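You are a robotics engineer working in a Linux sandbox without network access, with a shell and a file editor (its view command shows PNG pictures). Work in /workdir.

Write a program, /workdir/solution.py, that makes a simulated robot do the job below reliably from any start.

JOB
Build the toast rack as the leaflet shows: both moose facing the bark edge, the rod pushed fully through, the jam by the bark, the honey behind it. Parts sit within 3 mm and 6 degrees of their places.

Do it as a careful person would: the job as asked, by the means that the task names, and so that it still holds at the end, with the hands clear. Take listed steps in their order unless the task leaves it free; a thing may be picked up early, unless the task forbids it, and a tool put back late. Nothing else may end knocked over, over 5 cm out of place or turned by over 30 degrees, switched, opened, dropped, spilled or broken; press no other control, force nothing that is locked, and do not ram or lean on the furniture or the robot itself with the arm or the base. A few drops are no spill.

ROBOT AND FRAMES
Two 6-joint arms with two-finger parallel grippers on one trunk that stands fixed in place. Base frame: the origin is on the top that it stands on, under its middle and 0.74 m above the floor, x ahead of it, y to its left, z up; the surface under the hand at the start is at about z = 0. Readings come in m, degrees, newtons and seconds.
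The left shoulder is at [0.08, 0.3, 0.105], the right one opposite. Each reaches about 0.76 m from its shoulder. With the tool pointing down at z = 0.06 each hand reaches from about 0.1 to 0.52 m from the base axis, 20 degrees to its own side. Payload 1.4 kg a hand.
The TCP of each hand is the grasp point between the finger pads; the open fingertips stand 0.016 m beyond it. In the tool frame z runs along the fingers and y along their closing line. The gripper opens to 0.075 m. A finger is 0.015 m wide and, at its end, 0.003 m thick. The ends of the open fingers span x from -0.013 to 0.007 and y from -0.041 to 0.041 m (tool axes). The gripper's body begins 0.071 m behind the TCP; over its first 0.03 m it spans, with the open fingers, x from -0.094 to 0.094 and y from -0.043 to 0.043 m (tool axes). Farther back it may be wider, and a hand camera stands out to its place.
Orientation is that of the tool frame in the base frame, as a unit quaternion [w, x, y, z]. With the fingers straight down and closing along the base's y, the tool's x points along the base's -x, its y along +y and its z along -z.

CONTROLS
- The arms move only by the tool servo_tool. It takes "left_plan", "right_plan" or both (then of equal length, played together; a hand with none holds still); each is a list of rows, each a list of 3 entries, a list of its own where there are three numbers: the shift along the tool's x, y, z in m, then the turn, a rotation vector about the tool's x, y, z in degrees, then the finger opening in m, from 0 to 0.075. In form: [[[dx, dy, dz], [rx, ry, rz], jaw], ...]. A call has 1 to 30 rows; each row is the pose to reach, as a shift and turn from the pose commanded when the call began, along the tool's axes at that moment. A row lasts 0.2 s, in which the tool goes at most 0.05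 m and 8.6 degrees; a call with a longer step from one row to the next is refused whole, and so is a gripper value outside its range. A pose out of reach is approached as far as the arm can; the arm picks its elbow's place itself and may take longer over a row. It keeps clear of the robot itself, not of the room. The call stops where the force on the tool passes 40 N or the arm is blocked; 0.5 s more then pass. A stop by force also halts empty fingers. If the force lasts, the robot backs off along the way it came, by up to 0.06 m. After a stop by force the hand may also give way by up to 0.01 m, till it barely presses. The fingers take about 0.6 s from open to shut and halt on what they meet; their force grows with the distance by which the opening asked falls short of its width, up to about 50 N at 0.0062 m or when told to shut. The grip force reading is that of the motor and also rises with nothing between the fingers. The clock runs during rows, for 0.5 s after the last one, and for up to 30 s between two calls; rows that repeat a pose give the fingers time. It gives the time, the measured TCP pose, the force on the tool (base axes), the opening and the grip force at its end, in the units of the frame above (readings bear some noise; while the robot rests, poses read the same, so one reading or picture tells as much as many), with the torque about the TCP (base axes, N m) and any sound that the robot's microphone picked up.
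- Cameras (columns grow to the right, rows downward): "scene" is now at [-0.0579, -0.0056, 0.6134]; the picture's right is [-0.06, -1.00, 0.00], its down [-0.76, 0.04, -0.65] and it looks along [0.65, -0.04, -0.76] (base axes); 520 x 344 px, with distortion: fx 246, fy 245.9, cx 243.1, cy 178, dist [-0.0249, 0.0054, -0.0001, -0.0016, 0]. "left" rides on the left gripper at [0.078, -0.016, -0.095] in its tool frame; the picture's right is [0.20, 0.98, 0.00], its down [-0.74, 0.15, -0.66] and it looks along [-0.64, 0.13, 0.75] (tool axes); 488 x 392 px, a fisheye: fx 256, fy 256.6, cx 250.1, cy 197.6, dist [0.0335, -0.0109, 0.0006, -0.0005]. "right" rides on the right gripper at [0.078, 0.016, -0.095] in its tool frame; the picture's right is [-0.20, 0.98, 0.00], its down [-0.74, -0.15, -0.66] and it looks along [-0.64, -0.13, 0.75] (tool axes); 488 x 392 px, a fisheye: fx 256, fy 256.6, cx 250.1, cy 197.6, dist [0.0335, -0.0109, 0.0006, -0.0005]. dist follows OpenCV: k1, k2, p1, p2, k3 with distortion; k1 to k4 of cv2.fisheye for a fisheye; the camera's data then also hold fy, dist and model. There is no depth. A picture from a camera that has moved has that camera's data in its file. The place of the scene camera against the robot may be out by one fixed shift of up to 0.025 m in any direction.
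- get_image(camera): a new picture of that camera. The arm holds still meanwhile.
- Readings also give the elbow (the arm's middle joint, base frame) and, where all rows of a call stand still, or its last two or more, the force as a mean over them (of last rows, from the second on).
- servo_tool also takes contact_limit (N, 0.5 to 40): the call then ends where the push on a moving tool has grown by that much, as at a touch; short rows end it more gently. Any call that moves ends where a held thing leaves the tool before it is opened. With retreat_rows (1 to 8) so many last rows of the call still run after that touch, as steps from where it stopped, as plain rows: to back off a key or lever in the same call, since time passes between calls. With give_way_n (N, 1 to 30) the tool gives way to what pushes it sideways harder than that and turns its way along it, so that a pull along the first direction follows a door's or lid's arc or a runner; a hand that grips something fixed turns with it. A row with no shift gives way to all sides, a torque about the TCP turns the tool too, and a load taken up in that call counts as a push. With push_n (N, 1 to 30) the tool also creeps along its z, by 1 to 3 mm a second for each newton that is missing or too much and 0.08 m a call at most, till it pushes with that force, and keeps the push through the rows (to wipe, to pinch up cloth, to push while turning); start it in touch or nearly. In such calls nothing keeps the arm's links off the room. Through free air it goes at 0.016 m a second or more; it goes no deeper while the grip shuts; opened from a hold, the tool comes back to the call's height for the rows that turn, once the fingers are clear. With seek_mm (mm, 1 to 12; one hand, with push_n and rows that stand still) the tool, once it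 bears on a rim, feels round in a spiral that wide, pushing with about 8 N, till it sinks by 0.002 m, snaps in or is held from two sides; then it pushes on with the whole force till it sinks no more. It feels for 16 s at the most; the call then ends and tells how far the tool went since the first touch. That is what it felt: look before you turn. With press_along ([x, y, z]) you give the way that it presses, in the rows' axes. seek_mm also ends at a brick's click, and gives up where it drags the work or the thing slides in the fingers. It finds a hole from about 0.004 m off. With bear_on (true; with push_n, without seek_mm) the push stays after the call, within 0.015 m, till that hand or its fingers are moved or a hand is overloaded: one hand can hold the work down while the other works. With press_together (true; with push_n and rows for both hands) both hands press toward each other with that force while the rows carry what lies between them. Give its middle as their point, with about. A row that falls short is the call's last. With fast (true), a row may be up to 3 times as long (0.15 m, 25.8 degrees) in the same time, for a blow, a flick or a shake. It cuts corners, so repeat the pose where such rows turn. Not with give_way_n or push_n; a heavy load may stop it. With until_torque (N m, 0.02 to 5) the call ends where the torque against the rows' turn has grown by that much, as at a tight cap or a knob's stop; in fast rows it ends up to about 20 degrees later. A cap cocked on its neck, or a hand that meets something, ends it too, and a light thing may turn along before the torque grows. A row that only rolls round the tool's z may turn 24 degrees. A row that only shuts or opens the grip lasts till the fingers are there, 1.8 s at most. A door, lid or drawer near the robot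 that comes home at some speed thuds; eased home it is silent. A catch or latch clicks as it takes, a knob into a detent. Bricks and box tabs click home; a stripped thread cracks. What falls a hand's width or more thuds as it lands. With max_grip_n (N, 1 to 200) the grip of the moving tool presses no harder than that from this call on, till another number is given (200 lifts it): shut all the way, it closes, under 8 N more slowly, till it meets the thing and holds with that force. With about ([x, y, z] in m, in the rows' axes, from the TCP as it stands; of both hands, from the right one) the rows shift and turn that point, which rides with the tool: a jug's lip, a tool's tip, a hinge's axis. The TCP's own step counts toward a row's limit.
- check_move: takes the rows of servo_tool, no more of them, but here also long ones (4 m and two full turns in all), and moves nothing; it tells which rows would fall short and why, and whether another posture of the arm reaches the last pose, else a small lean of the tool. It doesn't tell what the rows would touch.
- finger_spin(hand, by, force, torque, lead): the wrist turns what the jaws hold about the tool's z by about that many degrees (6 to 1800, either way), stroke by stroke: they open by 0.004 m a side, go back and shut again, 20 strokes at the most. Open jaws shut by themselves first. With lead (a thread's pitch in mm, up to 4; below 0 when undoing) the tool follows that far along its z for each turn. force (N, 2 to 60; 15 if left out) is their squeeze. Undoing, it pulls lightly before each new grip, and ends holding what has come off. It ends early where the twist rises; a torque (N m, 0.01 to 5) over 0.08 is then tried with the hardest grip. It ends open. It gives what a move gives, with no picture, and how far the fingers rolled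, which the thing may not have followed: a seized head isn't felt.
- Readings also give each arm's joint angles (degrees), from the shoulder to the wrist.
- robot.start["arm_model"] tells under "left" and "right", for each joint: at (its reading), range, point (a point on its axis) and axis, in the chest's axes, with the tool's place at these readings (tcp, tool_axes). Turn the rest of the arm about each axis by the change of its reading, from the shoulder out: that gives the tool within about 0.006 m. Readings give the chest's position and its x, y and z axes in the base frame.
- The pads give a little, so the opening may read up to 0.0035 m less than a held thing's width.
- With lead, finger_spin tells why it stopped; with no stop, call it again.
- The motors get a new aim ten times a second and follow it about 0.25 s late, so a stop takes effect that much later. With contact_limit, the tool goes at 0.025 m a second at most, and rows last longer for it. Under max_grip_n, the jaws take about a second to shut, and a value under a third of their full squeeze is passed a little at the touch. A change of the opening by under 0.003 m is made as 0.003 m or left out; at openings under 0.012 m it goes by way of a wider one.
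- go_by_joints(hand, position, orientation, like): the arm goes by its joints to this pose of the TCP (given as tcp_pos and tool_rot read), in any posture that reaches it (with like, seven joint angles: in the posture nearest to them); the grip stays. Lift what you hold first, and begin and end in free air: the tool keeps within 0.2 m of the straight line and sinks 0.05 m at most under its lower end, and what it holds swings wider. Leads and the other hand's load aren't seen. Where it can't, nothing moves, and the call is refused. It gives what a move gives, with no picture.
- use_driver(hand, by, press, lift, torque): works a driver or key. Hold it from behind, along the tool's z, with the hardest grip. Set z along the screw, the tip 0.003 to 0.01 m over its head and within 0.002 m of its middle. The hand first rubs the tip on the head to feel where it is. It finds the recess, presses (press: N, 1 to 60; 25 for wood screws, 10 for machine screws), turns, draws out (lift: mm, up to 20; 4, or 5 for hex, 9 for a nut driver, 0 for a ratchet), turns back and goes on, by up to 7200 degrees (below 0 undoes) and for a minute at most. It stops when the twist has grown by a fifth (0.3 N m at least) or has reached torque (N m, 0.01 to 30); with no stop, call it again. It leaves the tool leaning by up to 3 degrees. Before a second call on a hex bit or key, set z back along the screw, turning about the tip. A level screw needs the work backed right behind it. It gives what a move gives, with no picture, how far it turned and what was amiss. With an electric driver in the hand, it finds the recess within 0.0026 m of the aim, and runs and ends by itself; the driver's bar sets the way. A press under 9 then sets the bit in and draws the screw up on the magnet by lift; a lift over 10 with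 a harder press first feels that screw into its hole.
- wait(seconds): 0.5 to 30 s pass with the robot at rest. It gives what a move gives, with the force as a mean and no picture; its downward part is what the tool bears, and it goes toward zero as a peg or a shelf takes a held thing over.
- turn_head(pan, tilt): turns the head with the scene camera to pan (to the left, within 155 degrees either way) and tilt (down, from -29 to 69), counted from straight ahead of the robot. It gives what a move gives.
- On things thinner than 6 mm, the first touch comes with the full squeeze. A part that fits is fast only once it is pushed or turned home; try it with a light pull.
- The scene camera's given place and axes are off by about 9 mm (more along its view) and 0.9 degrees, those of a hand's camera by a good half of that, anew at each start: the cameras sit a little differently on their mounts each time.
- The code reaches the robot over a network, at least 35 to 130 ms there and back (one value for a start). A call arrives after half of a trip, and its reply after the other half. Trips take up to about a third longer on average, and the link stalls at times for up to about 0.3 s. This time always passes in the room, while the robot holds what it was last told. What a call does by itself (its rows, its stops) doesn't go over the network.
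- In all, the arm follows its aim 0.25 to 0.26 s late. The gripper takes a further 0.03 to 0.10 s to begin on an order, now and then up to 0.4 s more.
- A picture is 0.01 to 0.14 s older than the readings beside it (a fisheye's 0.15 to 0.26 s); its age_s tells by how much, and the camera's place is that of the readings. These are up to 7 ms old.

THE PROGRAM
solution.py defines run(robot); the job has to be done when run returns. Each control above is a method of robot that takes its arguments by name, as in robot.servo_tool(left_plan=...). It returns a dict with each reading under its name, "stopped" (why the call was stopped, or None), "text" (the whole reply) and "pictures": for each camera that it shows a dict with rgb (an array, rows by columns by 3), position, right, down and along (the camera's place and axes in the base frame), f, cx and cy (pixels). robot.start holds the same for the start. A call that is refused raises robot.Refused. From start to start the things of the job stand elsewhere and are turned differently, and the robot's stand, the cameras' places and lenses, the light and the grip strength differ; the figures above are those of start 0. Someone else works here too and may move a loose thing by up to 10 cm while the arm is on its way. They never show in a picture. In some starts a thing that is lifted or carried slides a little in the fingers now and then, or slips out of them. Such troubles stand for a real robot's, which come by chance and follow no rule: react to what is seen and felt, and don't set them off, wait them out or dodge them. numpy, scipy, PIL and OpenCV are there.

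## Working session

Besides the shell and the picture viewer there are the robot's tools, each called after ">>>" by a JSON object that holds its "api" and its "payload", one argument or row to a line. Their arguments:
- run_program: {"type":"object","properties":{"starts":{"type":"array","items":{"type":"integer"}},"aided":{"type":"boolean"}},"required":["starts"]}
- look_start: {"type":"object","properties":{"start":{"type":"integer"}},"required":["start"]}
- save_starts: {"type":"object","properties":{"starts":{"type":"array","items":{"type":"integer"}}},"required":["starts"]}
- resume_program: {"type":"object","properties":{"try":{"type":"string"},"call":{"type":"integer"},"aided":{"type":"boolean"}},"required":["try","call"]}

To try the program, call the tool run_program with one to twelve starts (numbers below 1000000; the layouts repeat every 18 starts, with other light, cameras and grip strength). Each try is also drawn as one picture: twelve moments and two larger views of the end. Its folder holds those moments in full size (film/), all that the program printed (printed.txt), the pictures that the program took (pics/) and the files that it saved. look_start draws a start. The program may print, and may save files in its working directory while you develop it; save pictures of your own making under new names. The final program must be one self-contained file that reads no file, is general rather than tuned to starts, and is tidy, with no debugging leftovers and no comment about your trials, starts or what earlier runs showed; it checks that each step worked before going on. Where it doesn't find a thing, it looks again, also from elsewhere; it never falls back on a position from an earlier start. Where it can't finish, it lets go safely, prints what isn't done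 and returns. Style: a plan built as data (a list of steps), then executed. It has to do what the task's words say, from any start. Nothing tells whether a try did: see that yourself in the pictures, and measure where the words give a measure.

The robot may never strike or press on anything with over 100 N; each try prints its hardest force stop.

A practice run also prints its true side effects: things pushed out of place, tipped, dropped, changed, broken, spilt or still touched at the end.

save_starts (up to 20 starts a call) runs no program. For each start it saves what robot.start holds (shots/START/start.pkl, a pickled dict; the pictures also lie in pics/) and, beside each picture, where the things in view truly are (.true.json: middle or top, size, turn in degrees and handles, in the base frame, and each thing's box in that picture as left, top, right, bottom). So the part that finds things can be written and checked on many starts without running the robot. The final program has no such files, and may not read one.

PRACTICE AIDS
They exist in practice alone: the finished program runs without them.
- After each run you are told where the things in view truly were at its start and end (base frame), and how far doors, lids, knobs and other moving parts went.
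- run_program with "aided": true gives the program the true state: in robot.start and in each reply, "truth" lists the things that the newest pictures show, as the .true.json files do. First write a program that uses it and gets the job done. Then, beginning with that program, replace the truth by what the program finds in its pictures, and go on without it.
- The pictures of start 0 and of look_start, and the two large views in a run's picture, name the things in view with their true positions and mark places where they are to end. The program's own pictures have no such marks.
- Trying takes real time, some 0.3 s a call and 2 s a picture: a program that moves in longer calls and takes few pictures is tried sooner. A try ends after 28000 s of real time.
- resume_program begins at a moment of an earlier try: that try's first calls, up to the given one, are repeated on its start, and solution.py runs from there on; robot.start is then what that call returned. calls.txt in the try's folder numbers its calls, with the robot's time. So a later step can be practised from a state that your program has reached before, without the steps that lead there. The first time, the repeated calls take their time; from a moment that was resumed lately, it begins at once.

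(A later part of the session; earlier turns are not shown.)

```bash
cd /workdir && ls && wc -c src/* && cat build.sh
```

```text
blk0.pkl
blockfit.py
build.sh
cal0.py
calfit0.py
calfit1.py
calfit2.py
calg.py
calls.py
cols.py
cpl.py
e0.py
e1.py
e2.py
e3.py
e4.py
explib.py
fake.py
falls0.pkl
falls1.pkl
feas.py
fing.pkl
fing.py
flats.pkl
gam.py
hard.pkl
held.pkl
held.py
jars.pkl
jartest.py
kin.py
lag.py
lag2.py
lib.py
lo.py
moved.py
pics
r10.pkl
r10b.pkl
rect.py
rect2.py
refit.py
replay.py
replay2.py
rest.pkl
runs
settle.out
settle.py
shapefit.py
sheet.py
shots
show.py
solution.py
src
src_old
start0
t1.py
t10.out
t10.py
t10b.out
t10c.out
t10d.out
t10e.out
t10f.out
t11.py
t12.py
t13.py
t14.py
t15.py
t16.py
t17.py
t18.py
t19.py
t2.py
t20.py
t21.py
t22.py
t23.py
t24.py
t3.py
t4.py
t5.py
t6.py
t7.py
t8.py
t9.py
tones.py
up.py
v
vis.py
x0.py
x1.py
x2.py
x3.py
x4.py
 14106 src/a_kit.py
  5921 src/b_arm.py
  8889 src/c_see.py
  8478 src/d_belief.py
 12959 src/e_find.py
 13531 src/f_move.py
 16162 src/g_look.py
 15858 src/h_hold.py
 12557 src/i_grips.py
  9144 src/j_build.py
  1912 src/k_run.py
  6236 src/z_dev.py
125753 total
#!/bin/bash
# usage: build.sh [dev [xN.py [checkpoint]]|final]   -> lib.py (all modules) and solution.py
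cd /workdir
cat src/[a-y]_*.py > lib.py
if [ "$1" = dev ]; then cat lib.py src/z_dev.py $2 > solution.py
  if [ -n "$3" ]; then python -c "
import base64,zlib,sys;print('import base64 as _b\n_CP=_z.decompress(_b.b64decode(%r))'%base64.b64encode(zlib.compress(open('$3','rb').read())))" >> solution.py; fi
elif [ "$1" = final ]; then grep -v '^ *note(' lib.py > solution.py; fi
```

```bash
cd /workdir && cat src/j_build.py src/k_run.py
```

```text
# ---------------------------------------------------------------- building

class Builder(Planner):
    """Does the steps of the leaflet; a step that is done already is passed over."""

    def standing_in(self, slot):
        return [name for name, shape in PARTS.items() if shape is LINE_UP[slot] and self.stands(name, Place("block", SLOTS[slot]))]

    def fit_panel(self, slot):
        """Sets a panel into a slot, counted from the wells; of two alike it takes the one in hand, a fallen one, or the farther one."""
        if self.standing_in(slot):
            return
        goals, fitted = [Place("block", SLOTS[slot])], sum(map(self.standing_in, range(len(SLOTS))), [])
        loose = [name for name, shape in PARTS.items() if shape is LINE_UP[slot] and name not in fitted]
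        loose.sort(key=lambda name: (self.belief.things[name].parent in PACKING, -norm(self.offset(name, Place("block", SLOTS[3]))[:3])))
        name, grip = next(filter(self.holder, loose), None), None
        if not name:
            options = [(name, *self.choose_grip(name, goals)) for name in loose]
            name, merit, grip = max(options, key=lambda option: min(option[1], 0.35) + (option[1] > 0 and not self.belief.things[option[0]].parent))
            grip = grip if merit > 0 else None
        grip = self.fetch(name, goals, grip)
        self.insert(grip.hand, grip.place)

    def fit_jar(self, name):
        if not self.stands(name, well_of(name)):
            grip = self.fetch(name, [well_of(name)])
            self.insert(grip.hand, grip.place)

    def rod_depth(self):
        return self.offset("rod", rod_at(0))[2]

    def rod_in_holes(self):
        """Tells whether the rod lies in the line of the holes, with its point past the first."""
        ends = apply(inv(self.pose_at(ROD_HOME)) @ self.belief.pose("rod"), [(0, 0, 0), (0, 0, ROD_LENGTH)])
        return self.rod_depth() > 0 and norm(ends[:, :2], axis=1).max() < 5

    def thread_rod(self):
        """Takes the rod by its knob and feeds it through the holes until the panels carry it."""
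        if self.rod_in_holes() and not self.holder("rod"):
            return
        belief, grip = self.belief, self.fetch("rod", [rod_at(-15), rod_at(115)])
        hand, other, roll = grip.hand, other_hand(grip.hand), inv(rod_at(-15).local) @ grip.place.local
        aim = lambda depth: self.pose_at(rod_at(depth)) @ roll
        tool = lambda depth: self.carrying(hand, aim(depth))
        for insist in (True, False):
            self.make_way(hand)
            self.travel(hand, self.way_out(hand, tool(-25)))
            self.doubt_hold(hand, 2)
            self.look(hand, "block", "rod")
            self.slide(hand, tool(-20), speed=40)
            own = self.look(hand, "block", "rod")
            target, yaw = aim(ROD_LENGTH - 40)[:3, 3], yaw_of(belief.pose("block"))
            self.stroke, seen = self.arms[hand].joints(np.array([tool(-5)])), []
            for slant in ((5, 35), (55, 80)):
                for _ in self.views(other, target, 1, distance=(180, 330), slant=slant, heading=(yaw - 55, yaw + 30)):
                    seen += self.look(other, "block", "rod")
            self.stroke = []
            note("helper", seen)
            if "block" not in seen + own:
                self.missing.add("block")
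                raise Trouble("the block did not show")
            if "rod" in seen or not insist:
                break
            self.check_hold(hand)
        for _ in range(4):
            self.slide(hand, tool(-6), speed=20, contact_limit=10)
            self.look(other, "block", "rod")
            miss = to_twist(inv(aim(ROD_LENGTH - 6)) @ belief.pose("rod") @ shift(z=ROD_LENGTH))
            note("rod", miss * (1, 1, 1, 57.3, 57.3, 57.3))
            if within(miss, (1.2, 1.2, 4), (0.8, 0.8, 10)):
                break
        self.stand_by(other)
        for depth in (20, 50, 82, 115):
            self.slide(hand, tool(depth), speed=20, contact_limit=10)
            self.look(hand, "block")
            note("rod", depth, self.rod_depth(), self.reply[hand + "_ft_force"])
            if self.rod_depth() < depth - 6:
                self.missing.update(self.standing_in(len(SLOTS) - 1 - int(np.clip(round(self.rod_depth() / PITCH), 0, 4))))
                self.slide(hand, tool(-20), speed=30)
                self.doubt_hold(hand, 3)
                raise Trouble("the rod caught on a panel")
        belief.put("rod", "block", rod_at(self.rod_depth()).local, spread((0.7, 0.7, 2), (0.7, 0.7, 0.1)))
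        self.release(hand)
        seen = self.look(hand, "rod")
        note("left", seen, self.offset("rod", ROD_HOME) * (1, 1, 1, 57.3, 57.3, 57.3))
        if not seen:
            self.locate("rod")
        if not self.rod_in_holes():
            raise Trouble("the rod missed the holes")

    def push_rod(self):
        """Pushes the knob home with shut fingers, and measures from the side what is left."""
        belief, tips, extra = self.belief, hand_balls("left", 0), 6.0
        side, lean = combinations((0, 90, 180, 270), range(5, 55, 5))
        poses = turn("y", 90 - lean) @ turn("z", side) @ shift(z=-12)
        points = apply(poses, tips[tips[:, 3] == 0, :3])
        lead = np.where(norm(points[..., :2], axis=-1) < 9, points[..., 2], -99).max(1)
        pushes = Grips(shift(z=-KNOB_LENGTH - lead - 8) @ poses, 1 - np.abs(lean - 30) / 200, 0.0, 0.0)
        for _ in range(4):
            if self.rod_depth() > ROD_LENGTH - 1.6:
                return
            merits = self.rate("rod", [self.pose_at(rod_at(depth)) for depth in (self.rod_depth(), ROD_LENGTH + 8)], pushes, 0.0) * pushes.likes
            if merits.max() <= 0:
                raise Trouble("no hand reaches the knob")
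            which, roll, number = best_of(merits)
            hand, tool = HANDS[which], lambda depth: self.pose_at(rod_at(depth)) @ AROUND[roll] @ pushes.poses[number]
            self.make_way(hand)
            self.travel(hand, self.way_out(hand, tool(self.rod_depth()), 0.0), 0.0)
            self.look(hand, "block", "rod")
            self.slide(hand, tool(self.rod_depth()), speed=40)
            self.look(hand, "block")
            self.slide(hand, tool(self.rod_depth() + 4), tool(ROD_LENGTH + 8 + extra), speed=20, contact_limit=10)
            note("push", extra, to_twist(inv(tool(ROD_LENGTH + 8)) @ belief.pose(hand))[:3] @ pushes.poses[number, :3, :3].T)
            self.slide(hand, tool(ROD_LENGTH - 8), speed=40)
            self.withdraw(hand)
            belief.put("rod", "block", ROD_HOME.local, spread((0.7, 0.7, 4), (0.5, 0.5, 0.1)))
            yaw, seen = yaw_of(belief.pose("block")), []
            for _ in self.views(hand, self.pose_at(ROD_HOME)[:3, 3], 2, distance=(130, 260), slant=(20, 70), heading=(yaw, yaw + 45)):
                seen += self.look(hand, "block", "rod")
                note("pushed", seen, self.offset("rod", ROD_HOME) * (1, 1, 1, 57.3, 57.3, 57.3))
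            if "rod" not in seen:
                self.expect("rod")
            belief.things["rod"].local = belief.things["rod"].local @ shift(z=min(ROD_LENGTH - self.rod_depth(), 0))
            extra += np.clip(ROD_LENGTH - self.rod_depth() - 0.6, 0, 2.5)
        if self.rod_depth() < ROD_LENGTH - 2.5:
            raise Trouble("the rod stands out")

    def inspect(self):
        """Looks the finished rack over from several sides."""
        target, seen = self.belief.middle("block") + (0, 0, 40), []
        for name in PARTS:
            self.belief.loosen(name, spread(0.7, (1, 1, 0.5)))
        for hand in HANDS:
            for _ in self.views(hand, target, 2, distance=(200, 340), slant=(25, 65)):
                seen += self.snap(hand, "block", *PARTS)
        note("inspect", {name: seen.count(name) for name in PARTS})
        for name in PARTS:
            if name not in seen and PARTS[name] not in LINE_UP[1:-1]:
                self.expect(name)
        if not (all(map(self.standing_in, range(len(SLOTS)))) and all(self.stands(name, well_of(name)) for name in JARS)
                and self.stands("rod", ROD_HOME)):
            raise Trouble("a part is off its place")

    def clear_hands(self):
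        for hand in HANDS:
            if not self.parked[hand]:
                self.withdraw(hand)
                self.stand_by(hand)

    def recover(self, trouble):
        """Draws both hands out of any tight spot after a step has failed, and gives up a grip that led nowhere."""
        self.stroke = []
        for hand in self.calibrated:
            with suppress(NoWay):
                self.withdraw(hand)
        if self.grip and isinstance(trouble, NoWay):
            self.grip = self.grip._replace(place=None)
            for hand in (*HANDS, HANDS[0]):
                with suppress(NoWay):
                    self.stand_by(hand)

    def give_up(self):
        """Sets down whatever is held and takes the hands away."""
        for hand in HANDS:
            with suppress(Trouble, self.robot.Refused):
                if self.held[hand]:
                    self.put_down(hand)
        with suppress(Trouble, self.robot.Refused):
            self.clear_hands()


# ---------------------------------------------------------------- the plan

Step = namedtuple("Step", "words action arguments")

PLAN = [
    Step("find the block", Builder.prepare, ()),
    Step("find the parts", Builder.find_parts, ()),
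    Step("set a moose into slot 1, facing the bark", Builder.fit_panel, (0,)),
    Step("set a small fir into slot 2", Builder.fit_panel, (1,)),
    Step("set a small fir into slot 6", Builder.fit_panel, (5,)),
    Step("set a medium fir into slot 3", Builder.fit_panel, (2,)),
    Step("set a medium fir into slot 5", Builder.fit_panel, (4,)),
    Step("set the tall fir into slot 4", Builder.fit_panel, (3,)),
    Step("set a moose into slot 7, facing the bark", Builder.fit_panel, (6,)),
    Step("thread the rod through the panels", Builder.thread_rod, ()),
    Step("push the rod home", Builder.push_rod, ()),
    Step("set the jam into the well by the bark", Builder.fit_jar, ("jam",)),
    Step("set the honey into the well behind it", Builder.fit_jar, ("honey",)),
    Step("look the rack over", Builder.inspect, ()),
    Step("take the hands away", Builder.clear_hands, ()),
]
SETBACKS = 18


def run(robot):
    """Works through the plan, and through it again after each setback."""
    builder, reached, setback = Builder(robot), 0, None
    for _ in range(SETBACKS):
        try:
            if setback:
                builder.recover(setback)
            for number, step in enumerate(PLAN):
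                reached = number if number > 1 or reached < 2 else reached
                step.action(builder, *step.arguments)
            print("The toast rack is built.")
            return
        except (Trouble, robot.Refused, LookupError, ValueError) as trouble:
            setback = trouble
            print(f"Setback at '{PLAN[reached].words}': {trouble}")
    builder.give_up()
    print("Not done:", "; ".join(step.words for step in PLAN[reached:]))
```

```bash
cd /workdir && cat src/a_kit.py src/d_belief.py
```

```text
"""Builds the toast rack: panels into the block, the rod through them, the jars into the wells.

Lengths are millimetres, poses are 4 x 4 matrices, and twists are (shift, rotation vector).
The hand cameras fit outlines of the known parts; one Kalman filter turns those fits into the
places of the parts and the errors of the arms.
"""
from collections import deque, namedtuple
from contextlib import suppress
from copy import copy
from itertools import islice, product

import cv2
import numpy as np
from numpy.linalg import inv, norm
from scipy.sparse.csgraph import dijkstra
from scipy.spatial.transform import Rotation

HANDS = ("left", "right")


class Trouble(Exception):
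    """A step did not work."""


class NoWay(Trouble):
    """A hand cannot get to where it should."""


# ---------------------------------------------------------------- geometry

def frame(rotation=np.eye(3), origin=(0, 0, 0)):
    """Poses from rotations and origins, either of which may be a stack."""
    rotation, origin = np.asarray(rotation, float), np.asarray(origin, float)
    pose = np.zeros(np.broadcast_shapes(rotation.shape[:-2], origin.shape[:-1]) + (4, 4))
    pose[..., :3, :3], pose[..., :3, 3], pose[..., 3, 3] = rotation, origin, 1
    return pose


def shift(x=0.0, y=0.0, z=0.0):
    return frame(origin=np.stack(np.broadcast_arrays(x, y, z), -1))


def turn(axis, degrees):
    angle = np.radians(degrees)
    i, j = {"x": (1, 2), "y": (2, 0), "z": (0, 1)}[axis]
    pose = frame(origin=np.zeros(np.shape(angle) + (3,)))
    pose[..., i, i] = pose[..., j, j] = np.cos(angle)
    pose[..., j, i], pose[..., i, j] = np.sin(angle), -np.sin(angle)
    return pose


def from_twist(twist):
    twist = np.asarray(twist, float)
    return frame(Rotation.from_rotvec(twist[..., 3:]).as_matrix(), twist[..., :3])


def to_twist(pose):
    return np.concatenate([pose[..., :3, 3], Rotation.from_matrix(pose[..., :3, :3]).as_rotvec()], -1)


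def adjoint(pose):
    """Takes a twist in the axes of the pose to the axes that the pose is given in."""
    rotation = pose[:3, :3]
    return np.block([[rotation, np.cross(pose[:3, 3], rotation.T).T], [np.zeros((3, 3)), rotation]])


def apply(pose, points):
    return np.asarray(points, float) @ np.swapaxes(pose[..., :3, :3], -1, -2) + pose[..., None, :3, 3]


def unit(vectors):
    return vectors / (norm(vectors, axis=-1, keepdims=True) + 1e-12)


def spread(millimetres, degrees):
    """Standard deviations of a twist."""
    return np.r_[np.broadcast_to(millimetres, 3), np.radians(np.broadcast_to(degrees, 3))]


def within(twists, millimetres, degrees):
    return (np.abs(twists) < spread(millimetres, degrees)).all(-1)


def combinations(*choices):
    """The columns of a table of all combinations of the choices."""
    return np.array([np.hstack(row) for row in product(*choices)]).T


def along(corners, spacing, closed=True):
    """Points and directions at the middles of equal pieces of the sides of a polygon."""
    corners = np.asarray(corners, float)
    points, directions = [], []
    for a, b in zip(corners, np.roll(corners, -1, 0) if closed else corners[1:]):
        count = max(1, round(norm(b - a) / spacing))
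        points += [a + (b - a) * (k + 0.5) / count for k in range(count)]
        directions += [unit(b - a)] * count
    return np.array(points), np.array(directions)


DOWN = turn("y", 180)


# ---------------------------------------------------------------- shapes

PALE, DARK, GREEN, BROWN, RED, YELLOW, AMBER, SCARLET = range(8)

# Each tone as a mix of the logarithms of red, green and blue; it is about 1 higher on a thing than around it.
TONES = np.float32([(0.8, 0.9, 0.3), (-0.571, -0.643, -0.214), (-2.5, 2.5, 0), (2.5, -4.167, 0), (2, -2, 0), (-6, 10, -4),
                    (0, 2.5, -2.5), (1.5, -0.5, 0)])

Outline = namedtuple("Outline", "points directions outward tones")


def subset(outline, keep):
    return Outline(*(column[keep] for column in outline))


class Section:
    """Signed distance to a plane polygon."""

    def __init__(self, corners):
        corners = np.asarray(corners, float)
        self.low, self.high = corners.min(0) - 40, corners.max(0) + 40
        image = np.zeros(((self.high - self.low) * 2 + 2).astype(int)[::-1], np.uint8)
        cv2.fillPoly(image, [np.round((corners - self.low) * 2).astype(np.int32)], 1)
        outside, inside = (cv2.distanceTransform(part, cv2.DIST_L2, 5) for part in (1 - image, image))
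        self.field = (outside - inside) / 2

    def distance(self, u, v):
        near_u, near_v = np.clip(u, self.low[0], self.high[0]), np.clip(v, self.low[1], self.high[1])
        inner = self.field[((near_v - self.low[1]) * 2 + 0.5).astype(int), ((near_u - self.low[0]) * 2 + 0.5).astype(int)]
        return inner + np.hypot(u - near_u, v - near_v)


class Solid:
    """A polyhedron made of rings of corners, joined by quadrilaterals and capped at both ends."""

    convex = False

    def __init__(self, rings, tones):
        self.corners = rings.reshape(-1, 3)
        self.middle = (self.corners.min(0) + self.corners.max(0)) / 2
        self.radius = norm(self.corners - self.middle, axis=1).max()
        self.tones, self.colour = set(tones), tones[-1]
        index = np.arange(len(self.corners)).reshape(rings.shape[:2])
        onward = np.roll(index, -1, 1)
        bands = np.stack([index[:-1], onward[:-1], onward[1:], index[1:]], -1).reshape(-1, 4)
        self.faces = [index[0, ::-1], index[-1], *bands]
        self.centres = np.array([self.corners[face].mean(0) for face in self.faces])
        normals = np.array([np.cross(self.corners[f], self.corners[np.roll(f, -1)]).sum(0) for f in self.faces])
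        self.normals = unit(normals) * np.sign((normals * self.centres).sum())
        sides = {}
        for number, face in enumerate(self.faces):
            for a, b in zip(face, np.roll(face, -1)):
                sides.setdefault((min(a, b), max(a, b)), []).append(number)
        columns = []
        for (a, b), pair in sides.items():
            points, directions = along(self.corners[[a, b]], 2.0, closed=False)
            count = len(points)
            columns.append((points, directions, np.tile(pair, (count, 1)), np.full(count, tones[a // rings.shape[1]])))
        self.points, self.directions, self.sides, self.point_tones = map(np.concatenate, zip(*columns))
        self.cloud = self.points[np.unique(self.points // 8, axis=0, return_index=True)[1]]

    def front(self, eye):
        """Which faces are turned to the eye; a cap that is seen at a graze only mirrors the room, and does not count."""
        return (self.normals * unit(eye - self.centres)).sum(1) > 0.17 * (np.arange(len(self.faces)) < 2)

    def outline(self, eye):
        """The edges that part faces turned to the eye from the others."""
        rim = np.not_equal(*self.front(eye)[self.sides].T)
        outward = unit(np.cross(self.directions[rim], self.points[rim] - eye))
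        outward *= np.sign((outward * self.normals[self.sides[rim]].sum(1)).sum(1))[:, None]
        return Outline(self.points[rim], self.directions[rim], outward, self.point_tones[rim])


class Prism(Solid):
    """A polygon in x and z, drawn out along y."""

    def __init__(self, corners, width, tone):
        self.polygon, self.width, self.section = np.array(corners, float), width, Section(corners)
        ring = np.concatenate([np.linspace(a, b, int(norm(b - a) // 25) + 1, endpoint=False)
                               for a, b in zip(self.polygon, np.roll(self.polygon, -1, 0))])
        super().__init__(np.array([np.insert(ring, 1, y, 1) for y in (-width / 2, width / 2)]), [tone] * 2)

    def distance(self, points):
        flat = self.section.distance(points[..., 0], points[..., 2])
        side = np.abs(points[..., 1]) - self.width / 2
        return np.hypot(np.maximum(flat, 0), np.maximum(side, 0)) + np.minimum(np.maximum(flat, side), 0)


class Lathe(Solid):
    """A profile of (radius, z, tone), turned about z."""

    def __init__(self, profile):
        radii, heights, tones = np.array(profile).T
        self.section = Section(np.c_[np.r_[radii, -radii[::-1]], np.r_[heights, heights[::-1]]])
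        angles = np.arange(32) * np.pi / 16
        rings = [np.c_[r * np.cos(angles), r * np.sin(angles), np.full(32, z)] for r, z in zip(radii, heights)]
        super().__init__(np.array(rings), tones.astype(int))

    def distance(self, points):
        return self.section.distance(np.hypot(points[..., 0], points[..., 1]), points[..., 2])


class Jar(Lathe):
    """A jar, known by its outline and by the seam under its lid, where a tone falls off upward or downward."""

    convex = True

    def __init__(self, body, lid, seam, sense):
        super().__init__([(19.3, -24.5, body), (21.3, -22.3, body), (21.3, 15.5, lid), (21.3, 24.5, lid)])
        self.colour = body
        ring = np.c_[np.cos(np.arange(48) * np.pi / 24), np.sin(np.arange(48) * np.pi / 24), np.zeros(48)]
        self.seam = Outline(ring * 21.2 + (0, 0, 15.3), np.cross(ring, (0, 0, 1)), np.tile((0, 0, sense), (48, 1)), np.full(48, seam))

    def outline(self, eye):
        facing = (unit(eye - self.seam.points) * self.seam.points * (1, 1, 0)).sum(1) > 5
        return Outline(*map(np.concatenate, zip(super().outline(eye), subset(self.seam, facing))))


class Rimmed(Prism):
    """A pale thing, known by the rims in the plane of its top: holes run clockwise, its border the other way."""

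    convex = True

    def __init__(self, corners, width, top, rims):
        super().__init__(corners, width, PALE)
        rims = [along(rim, 3.5 if np.ptp(rim, axis=0).max() < 50 else 8.0) for rim in rims]
        points, directions = (np.insert(np.concatenate(column), 2, 0, 1) for column in zip(*rims))
        directions = directions @ top[:3, :3].T
        self.rims = Outline(apply(top, points), directions, np.cross(directions, top[:3, 2]), np.full(len(points), PALE))

    def outline(self, eye):
        return self.rims


# ---------------------------------------------------------------- the kit

BOX = np.array([(1, 1), (1, -1), (-1, -1), (-1, 1)])
RING = np.c_[np.cos(np.arange(36) * np.pi / 18), -np.sin(np.arange(36) * np.pi / 18)]


def slot_rim(slot):
    return apply(slot, np.insert(BOX * (20.75, 3.8), 2, 0, 1))[:, :2]


# Block: the origin is the middle of its top, x leads away from the bark and y towards the wells.
BLOCK_HEIGHT, WELL_DEPTH, PITCH = 34.0, 14.0, 26.0
SLOTS = [shift(1.0, 42.5 - PITCH * k) for k in range(7)]
WELLS = {"jam": (-28.1, 97.6), "honey": (30.0, 97.6)}
BLOCK = Rimmed([(-59, 0), (-59, -BLOCK_HEIGHT), (61, -BLOCK_HEIGHT), (61, 0)], 265.0, shift(),
                [*map(slot_rim, SLOTS), *(RING * 22.5 + well for well in WELLS.values()), BOX[::-1] * (59.6, 132.1) + (1, 0)])

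# Parts boards: the origin is the middle of the underside, and two rails with two seats each run along y.
SEATS = [shift(x, y, 26.5) @ turn("z", -90) for x in (5, 90) for y in (57.8, -57.8)]
BOARD = Rimmed([(-125, 0), (125, 0), (125, 10), (103, 10), (103, 26), (77, 26), (77, 10), (18, 10), (18, 26),
                 (-8, 26), (-8, 10), (-125, 10)], 230.0, shift(z=26), [*map(slot_rim, SEATS)])

# Leaflet: the origin is the middle of its lower edge, and it leans back along x.
LEAFLET = Rimmed([(0, 0), (193, 0), (159, 265)], 420.0, turn("y", -59), [BOX[::-1] * (154.5, 210) + (154.5, 0)])

# Panels: the origin is the middle of the root of the tab, x leads away from the head and z up.
TAB_WIDTH, TAB_DEPTH, THICKNESS, HOLE_HEIGHT = 40.0, 14.0, 6.0, 12.0


def panel(figure, tone):
    half = TAB_WIDTH / 2
    foot = [(-40, 22), (-40, 0), (-half, 0), (-half, -TAB_DEPTH), (half, -TAB_DEPTH), (half, 0), (40, 0), (40, 22)]
    return Prism(foot + figure, THICKNESS, tone)


def fir(top):
    tiers = [(36.7, 0.0), (15.3, 0.36), (28.1, 0.338), (9.5, 0.67), (19.2, 0.649), (0.9, 1.0)]
    side = [(x, 22 + part * (top - 22)) for x, part in tiers]
    return panel(side + [(-x, z) for x, z in side[::-1]], GREEN)


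MOOSE = panel([(32.5, 22), (31.7, 42.9), (37.4, 55), (29.4, 59.3), (7.6, 58), (-6.1, 62.2), (-14.3, 68.9), (-11.5, 74.5),
               (-0.7, 73.2), (10.1, 78.4), (11.5, 85.2), (4.8, 80.3), (2.1, 87.9), (-2, 80.4), (-6, 89.3), (-10.1, 81),
               (-15.5, 89.3), (-16.7, 78.5), (-23.6, 78.4), (-25, 89.3), (-29, 82.5), (-35.7, 90.4), (-34.4, 78.7),
               (-27.6, 73.2), (-37, 63.6), (-34.4, 58.4), (-26.6, 59.5), (-22.2, 42.1), (-22.1, 22)], BROWN)
SMALL_FIR, MEDIUM_FIR, TALL_FIR = fir(78.0), fir(98.0), fir(118.0)

# Rod: the origin is the inner face of the knob, and z leads to the point.
ROD_LENGTH, KNOB_LENGTH = 172.0, 22.0
ROD = Lathe([(7.5, -KNOB_LENGTH, BROWN), (9, 1.5 - KNOB_LENGTH, BROWN), (9, 0, BROWN),
             *((3.8, z, AMBER) for z in (0, 40, 80, 120, ROD_LENGTH - 9)), (1.1, ROD_LENGTH, AMBER)])

# Jars: the origin is the middle, and z leads to the lid.
JAR_HEIGHT = 49.0
JARS = {"jam": Jar(RED, RED, SCARLET, -1), "honey": Jar(AMBER, YELLOW, RED, 1)}

# What each board brings, and where on it.
PACKING = {
    "moose board": {"first moose": (MOOSE, SEATS[0]), "second moose": (MOOSE, SEATS[1]), "tall fir": (TALL_FIR, SEATS[3])},
    "fir board": {"first small fir": (SMALL_FIR, SEATS[0]), "second small fir": (SMALL_FIR, SEATS[1]),
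                  "first medium fir": (MEDIUM_FIR, SEATS[2]), "second medium fir": (MEDIUM_FIR, SEATS[3]),
                  "rod": (ROD, shift(-95, -75, 27) @ turn("x", -90))},
}
PARTS = {name: shape for packing in PACKING.values() for name, (shape, _) in packing.items()} | JARS

# Where a thing is to stand: what carries it, and its pose there.
Place = namedtuple("Place", "parent local")

LINE_UP = (MOOSE, SMALL_FIR, MEDIUM_FIR, TALL_FIR, MEDIUM_FIR, SMALL_FIR, MOOSE)
ROD_HOME = Place("block", SLOTS[-1] @ shift(0, -THICKNESS / 2, HOLE_HEIGHT) @ turn("x", -90))


def rod_at(depth):
    """The place of the rod with its point so far past the face of the last moose."""
    return Place("block", ROD_HOME.local @ shift(z=depth - ROD_LENGTH))


def well_of(name):
    return Place("block", shift(*WELLS[name], JAR_HEIGHT / 2 - WELL_DEPTH))


# ---------------------------------------------------------------- what is believed

class Thing:
    """A frame that rides on a parent, with the rows of its twist in the filter."""

    def __init__(self, parent, local, shape, rows):
        self.parent, self.local, self.shape, self.rows = parent, local, shape, rows


class Belief:
    """Kalman filter over the places of all things and the errors of both arms."""

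    ERROR = np.array([[1.5, 1.5, 1.5, 2.0, 2.0, 2.5], [0.3, 0.3, 0.3, 0.5, 0.5, 0.5], [0.01, 0.6, 0.6, 0.6, 0.6, 0.01],
                      [0.15, 0.15, 0.15, 0.2, 0.2, 0.3]])

    def __init__(self, arms):
        self.arms, self.things, self.cov = arms, {}, np.zeros((0, 0))
        self.errors = {hand: np.zeros_like(self.ERROR) for hand in arms}
        self.rows = {hand: self.grow(self.ERROR.ravel()) for hand in arms}
        self.joints = {}

    def copy(self):
        twin = copy(self)
        twin.cov, twin.joints = self.cov.copy(), dict(self.joints)
        twin.errors = {hand: errors.copy() for hand, errors in self.errors.items()}
        twin.things = {name: copy(thing) for name, thing in self.things.items()}
        return twin

    def adopt(self, twin):
        vars(self).update(vars(twin))

    def grow(self, sigma):
        size = len(self.cov)
        self.cov = np.pad(self.cov, (0, len(sigma)))
        self.cov[size:, size:] = np.diag(sigma ** 2)
        return slice(size, len(self.cov))

    def put(self, name, parent, local, sigma, shape=None, about=np.eye(4)):
        """Enters a thing, or forgets where it was and enters it anew."""
        if name not in self.things:
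            self.things[name] = Thing(parent, local, shape, self.grow(sigma))
        thing = self.things[name]
        thing.parent, thing.local = parent, local
        self.cov[thing.rows], self.cov[:, thing.rows] = 0, 0
        self.loosen(name, sigma, about)

    def forget(self, name):
        for child in self.children(name):
            self.forget(child)
        self.things.pop(name, None)

    def loosen(self, name, sigma, about=np.eye(4)):
        """Adds doubt about a thing, given in the axes of a pose in its frame."""
        rows, root = self.things[name].rows, adjoint(about) * sigma
        self.cov[rows, rows] += root @ root.T

    def note_joints(self, hand, joints):
        """Takes new joint readings; the play that was seen in the joints fades as they move."""
        travel = np.abs(joints - self.joints.get(hand, joints))
        kept = np.exp(-travel.mean() / 30 - travel / 40 - 0.08 * np.minimum(travel / 0.3, 1))
        rows = np.arange(len(self.cov))[self.rows[hand]][-6:]
        self.errors[hand][-1] *= kept
        self.cov[rows] *= kept[:, None]
        self.cov[:, rows] *= kept
        self.cov[rows, rows] += (1 - kept ** 2) * self.ERROR[-1] ** 2
        self.joints[hand] = joints

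    def joint_error(self, hand, joints):
        return (self.arms[hand].error_terms(joints) * self.errors[hand][:-1]).sum(-2) + self.errors[hand][-1]

    def true_joints(self, hand):
        return self.joints[hand] + self.joint_error(hand, self.joints[hand])

    def locate(self, name):
        """The pose of a frame, and its twist in base axes for each row of the filter."""
        if name is None:
            return np.eye(4), np.zeros((6, len(self.cov)))
        if name in self.arms:
            arm, joints = self.arms[name], self.true_joints(name)
            terms = np.r_[arm.error_terms(self.joints[name]), np.ones((1, 6))]
            slopes = np.zeros((6, len(self.cov)))
            slopes[:, self.rows[name]] = (arm.jacobian(joints)[:, None] * terms).reshape(6, -1)
            return arm.pose(joints), slopes
        thing = self.things[name]
        pose, slopes = self.locate(thing.parent)
        pose = pose @ thing.local
        slopes[:, thing.rows] += adjoint(pose)
        return pose, slopes

    def pose(self, name):
        if name in self.things:
            return self.pose(self.things[name].parent) @ self.things[name].local
        return self.arms[name].pose(self.true_joints(name)) if name else np.eye(4)

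    def middle(self, name):
        return apply(self.pose(name), [self.things[name].shape.middle])[0]

    def children(self, name):
        return [child for child, thing in self.things.items() if thing.parent == name]

    def relative(self, name, other):
        """The pose of a frame in another, and its twist in its own axes for each row of the filter."""
        (pose, slopes), (base, base_slopes) = self.locate(name), self.locate(other)
        return inv(base) @ pose, adjoint(inv(pose)) @ (slopes - base_slopes)

    def correct(self, slopes, cov, twist, information):
        """Takes in a fit: the twist found under the prior cov, and the information that it adds."""
        gain = self.cov @ slopes.T
        change = gain @ np.linalg.solve(cov, twist)
        self.cov = self.cov - gain @ np.linalg.solve(np.eye(6) + information @ cov, information) @ gain.T
        self.cov = (self.cov + self.cov.T) / 2
        for hand, rows in self.rows.items():
            self.errors[hand] += change[rows].reshape(self.ERROR.shape)
        for thing in self.things.values():
            thing.local = thing.local @ from_twist(change[thing.rows])

    def solids(self, but=()):
        """Names, shapes and inverse poses of the things that take up room."""
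        return [(name, thing.shape, inv(self.pose(name))) for name, thing in self.things.items()
                if isinstance(thing.shape, Solid) and name not in but]

    def distance(self, points, but=()):
        """How far points are from the nearest thing or the table."""
        return np.min([points[..., 2], *(shape.distance(apply(back, points)) for _, shape, back in self.solids(but))], 0)

    def camera(self, picture):
        """Goes back to the moment of a picture and gives the pose of its camera."""
        for hand, joints in picture.joints.items():
            self.note_joints(hand, joints)
        camera = self.pose(picture.hand + " camera")
        picture.mask_hands({hand: inv(camera) @ self.pose(hand) for hand in self.arms})
        return camera

    def sight(self, eye, rays, tones, but=()):
        """For each ray: how far it goes before it meets a thing, and whether any thing on it has one of the tones."""
        depths, alike = np.full(len(rays), 2000.0), np.zeros(len(rays), bool)
        for _, shape, back in self.solids(but):
            start, ways = apply(back, [eye])[0], rays @ back[:3, :3].T
            nearest = ways @ (shape.middle - start)
            near = np.flatnonzero(norm(start + ways * nearest[:, None] - shape.middle, axis=1) < shape.radius + 3)
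            steps = nearest[near, None] + np.arange(-shape.radius, shape.radius, 4.0)
            hits = (steps > 0) & (shape.distance(start + ways[near, None] * steps[..., None]) < (0 if PALE in shape.tones else 2))
            depths[near] = np.minimum(depths[near], np.where(hits, steps, 2000).min(1))
            alike[near] |= hits.any(1) & bool(shape.tones & tones - {PALE})
        return depths, alike

    def unhidden(self, name, eye):
        """A filter for a thing's outline: drops what lies behind other things or before things of its own tone."""
        def visible(outline, twist):
            ways = apply(self.pose(name) @ from_twist(twist), outline.points) - eye
            depths, alike = self.sight(eye, unit(ways), self.things[name].shape.tones, but=[name])
            return subset(outline, (depths > norm(ways, axis=1) + 1) & ~alike)
        return visible

    def observe(self, picture, name, least=0.5, guess=None):
        """Fits a thing, or the hand's own fingers, and gives the share of the outline found, or 0 if it is not believed."""
        camera = self.camera(picture)
        pose, slopes = self.relative(name, picture.hand + " camera")
        cov = slopes @ self.cov @ slopes.T + np.diag(spread(0.1, 0.05) ** 2)
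        if name in self.arms:
            fit = fit_outline(picture, Fingers(picture.gaps[name]), pose, cov, lambda outline, _: outline)
        else:
            fit = fit_outline(picture, self.things[name].shape, pose, cov, self.unhidden(name, camera[:3, 3]),
                              None if guess is None else inv(camera) @ guess)
        if fit.count < 15 or fit.share < least or fit.twist @ np.linalg.solve(cov, fit.twist) > 50:
            return 0.0
        self.correct(slopes, cov, fit.twist, fit.information)
        return fit.share
```

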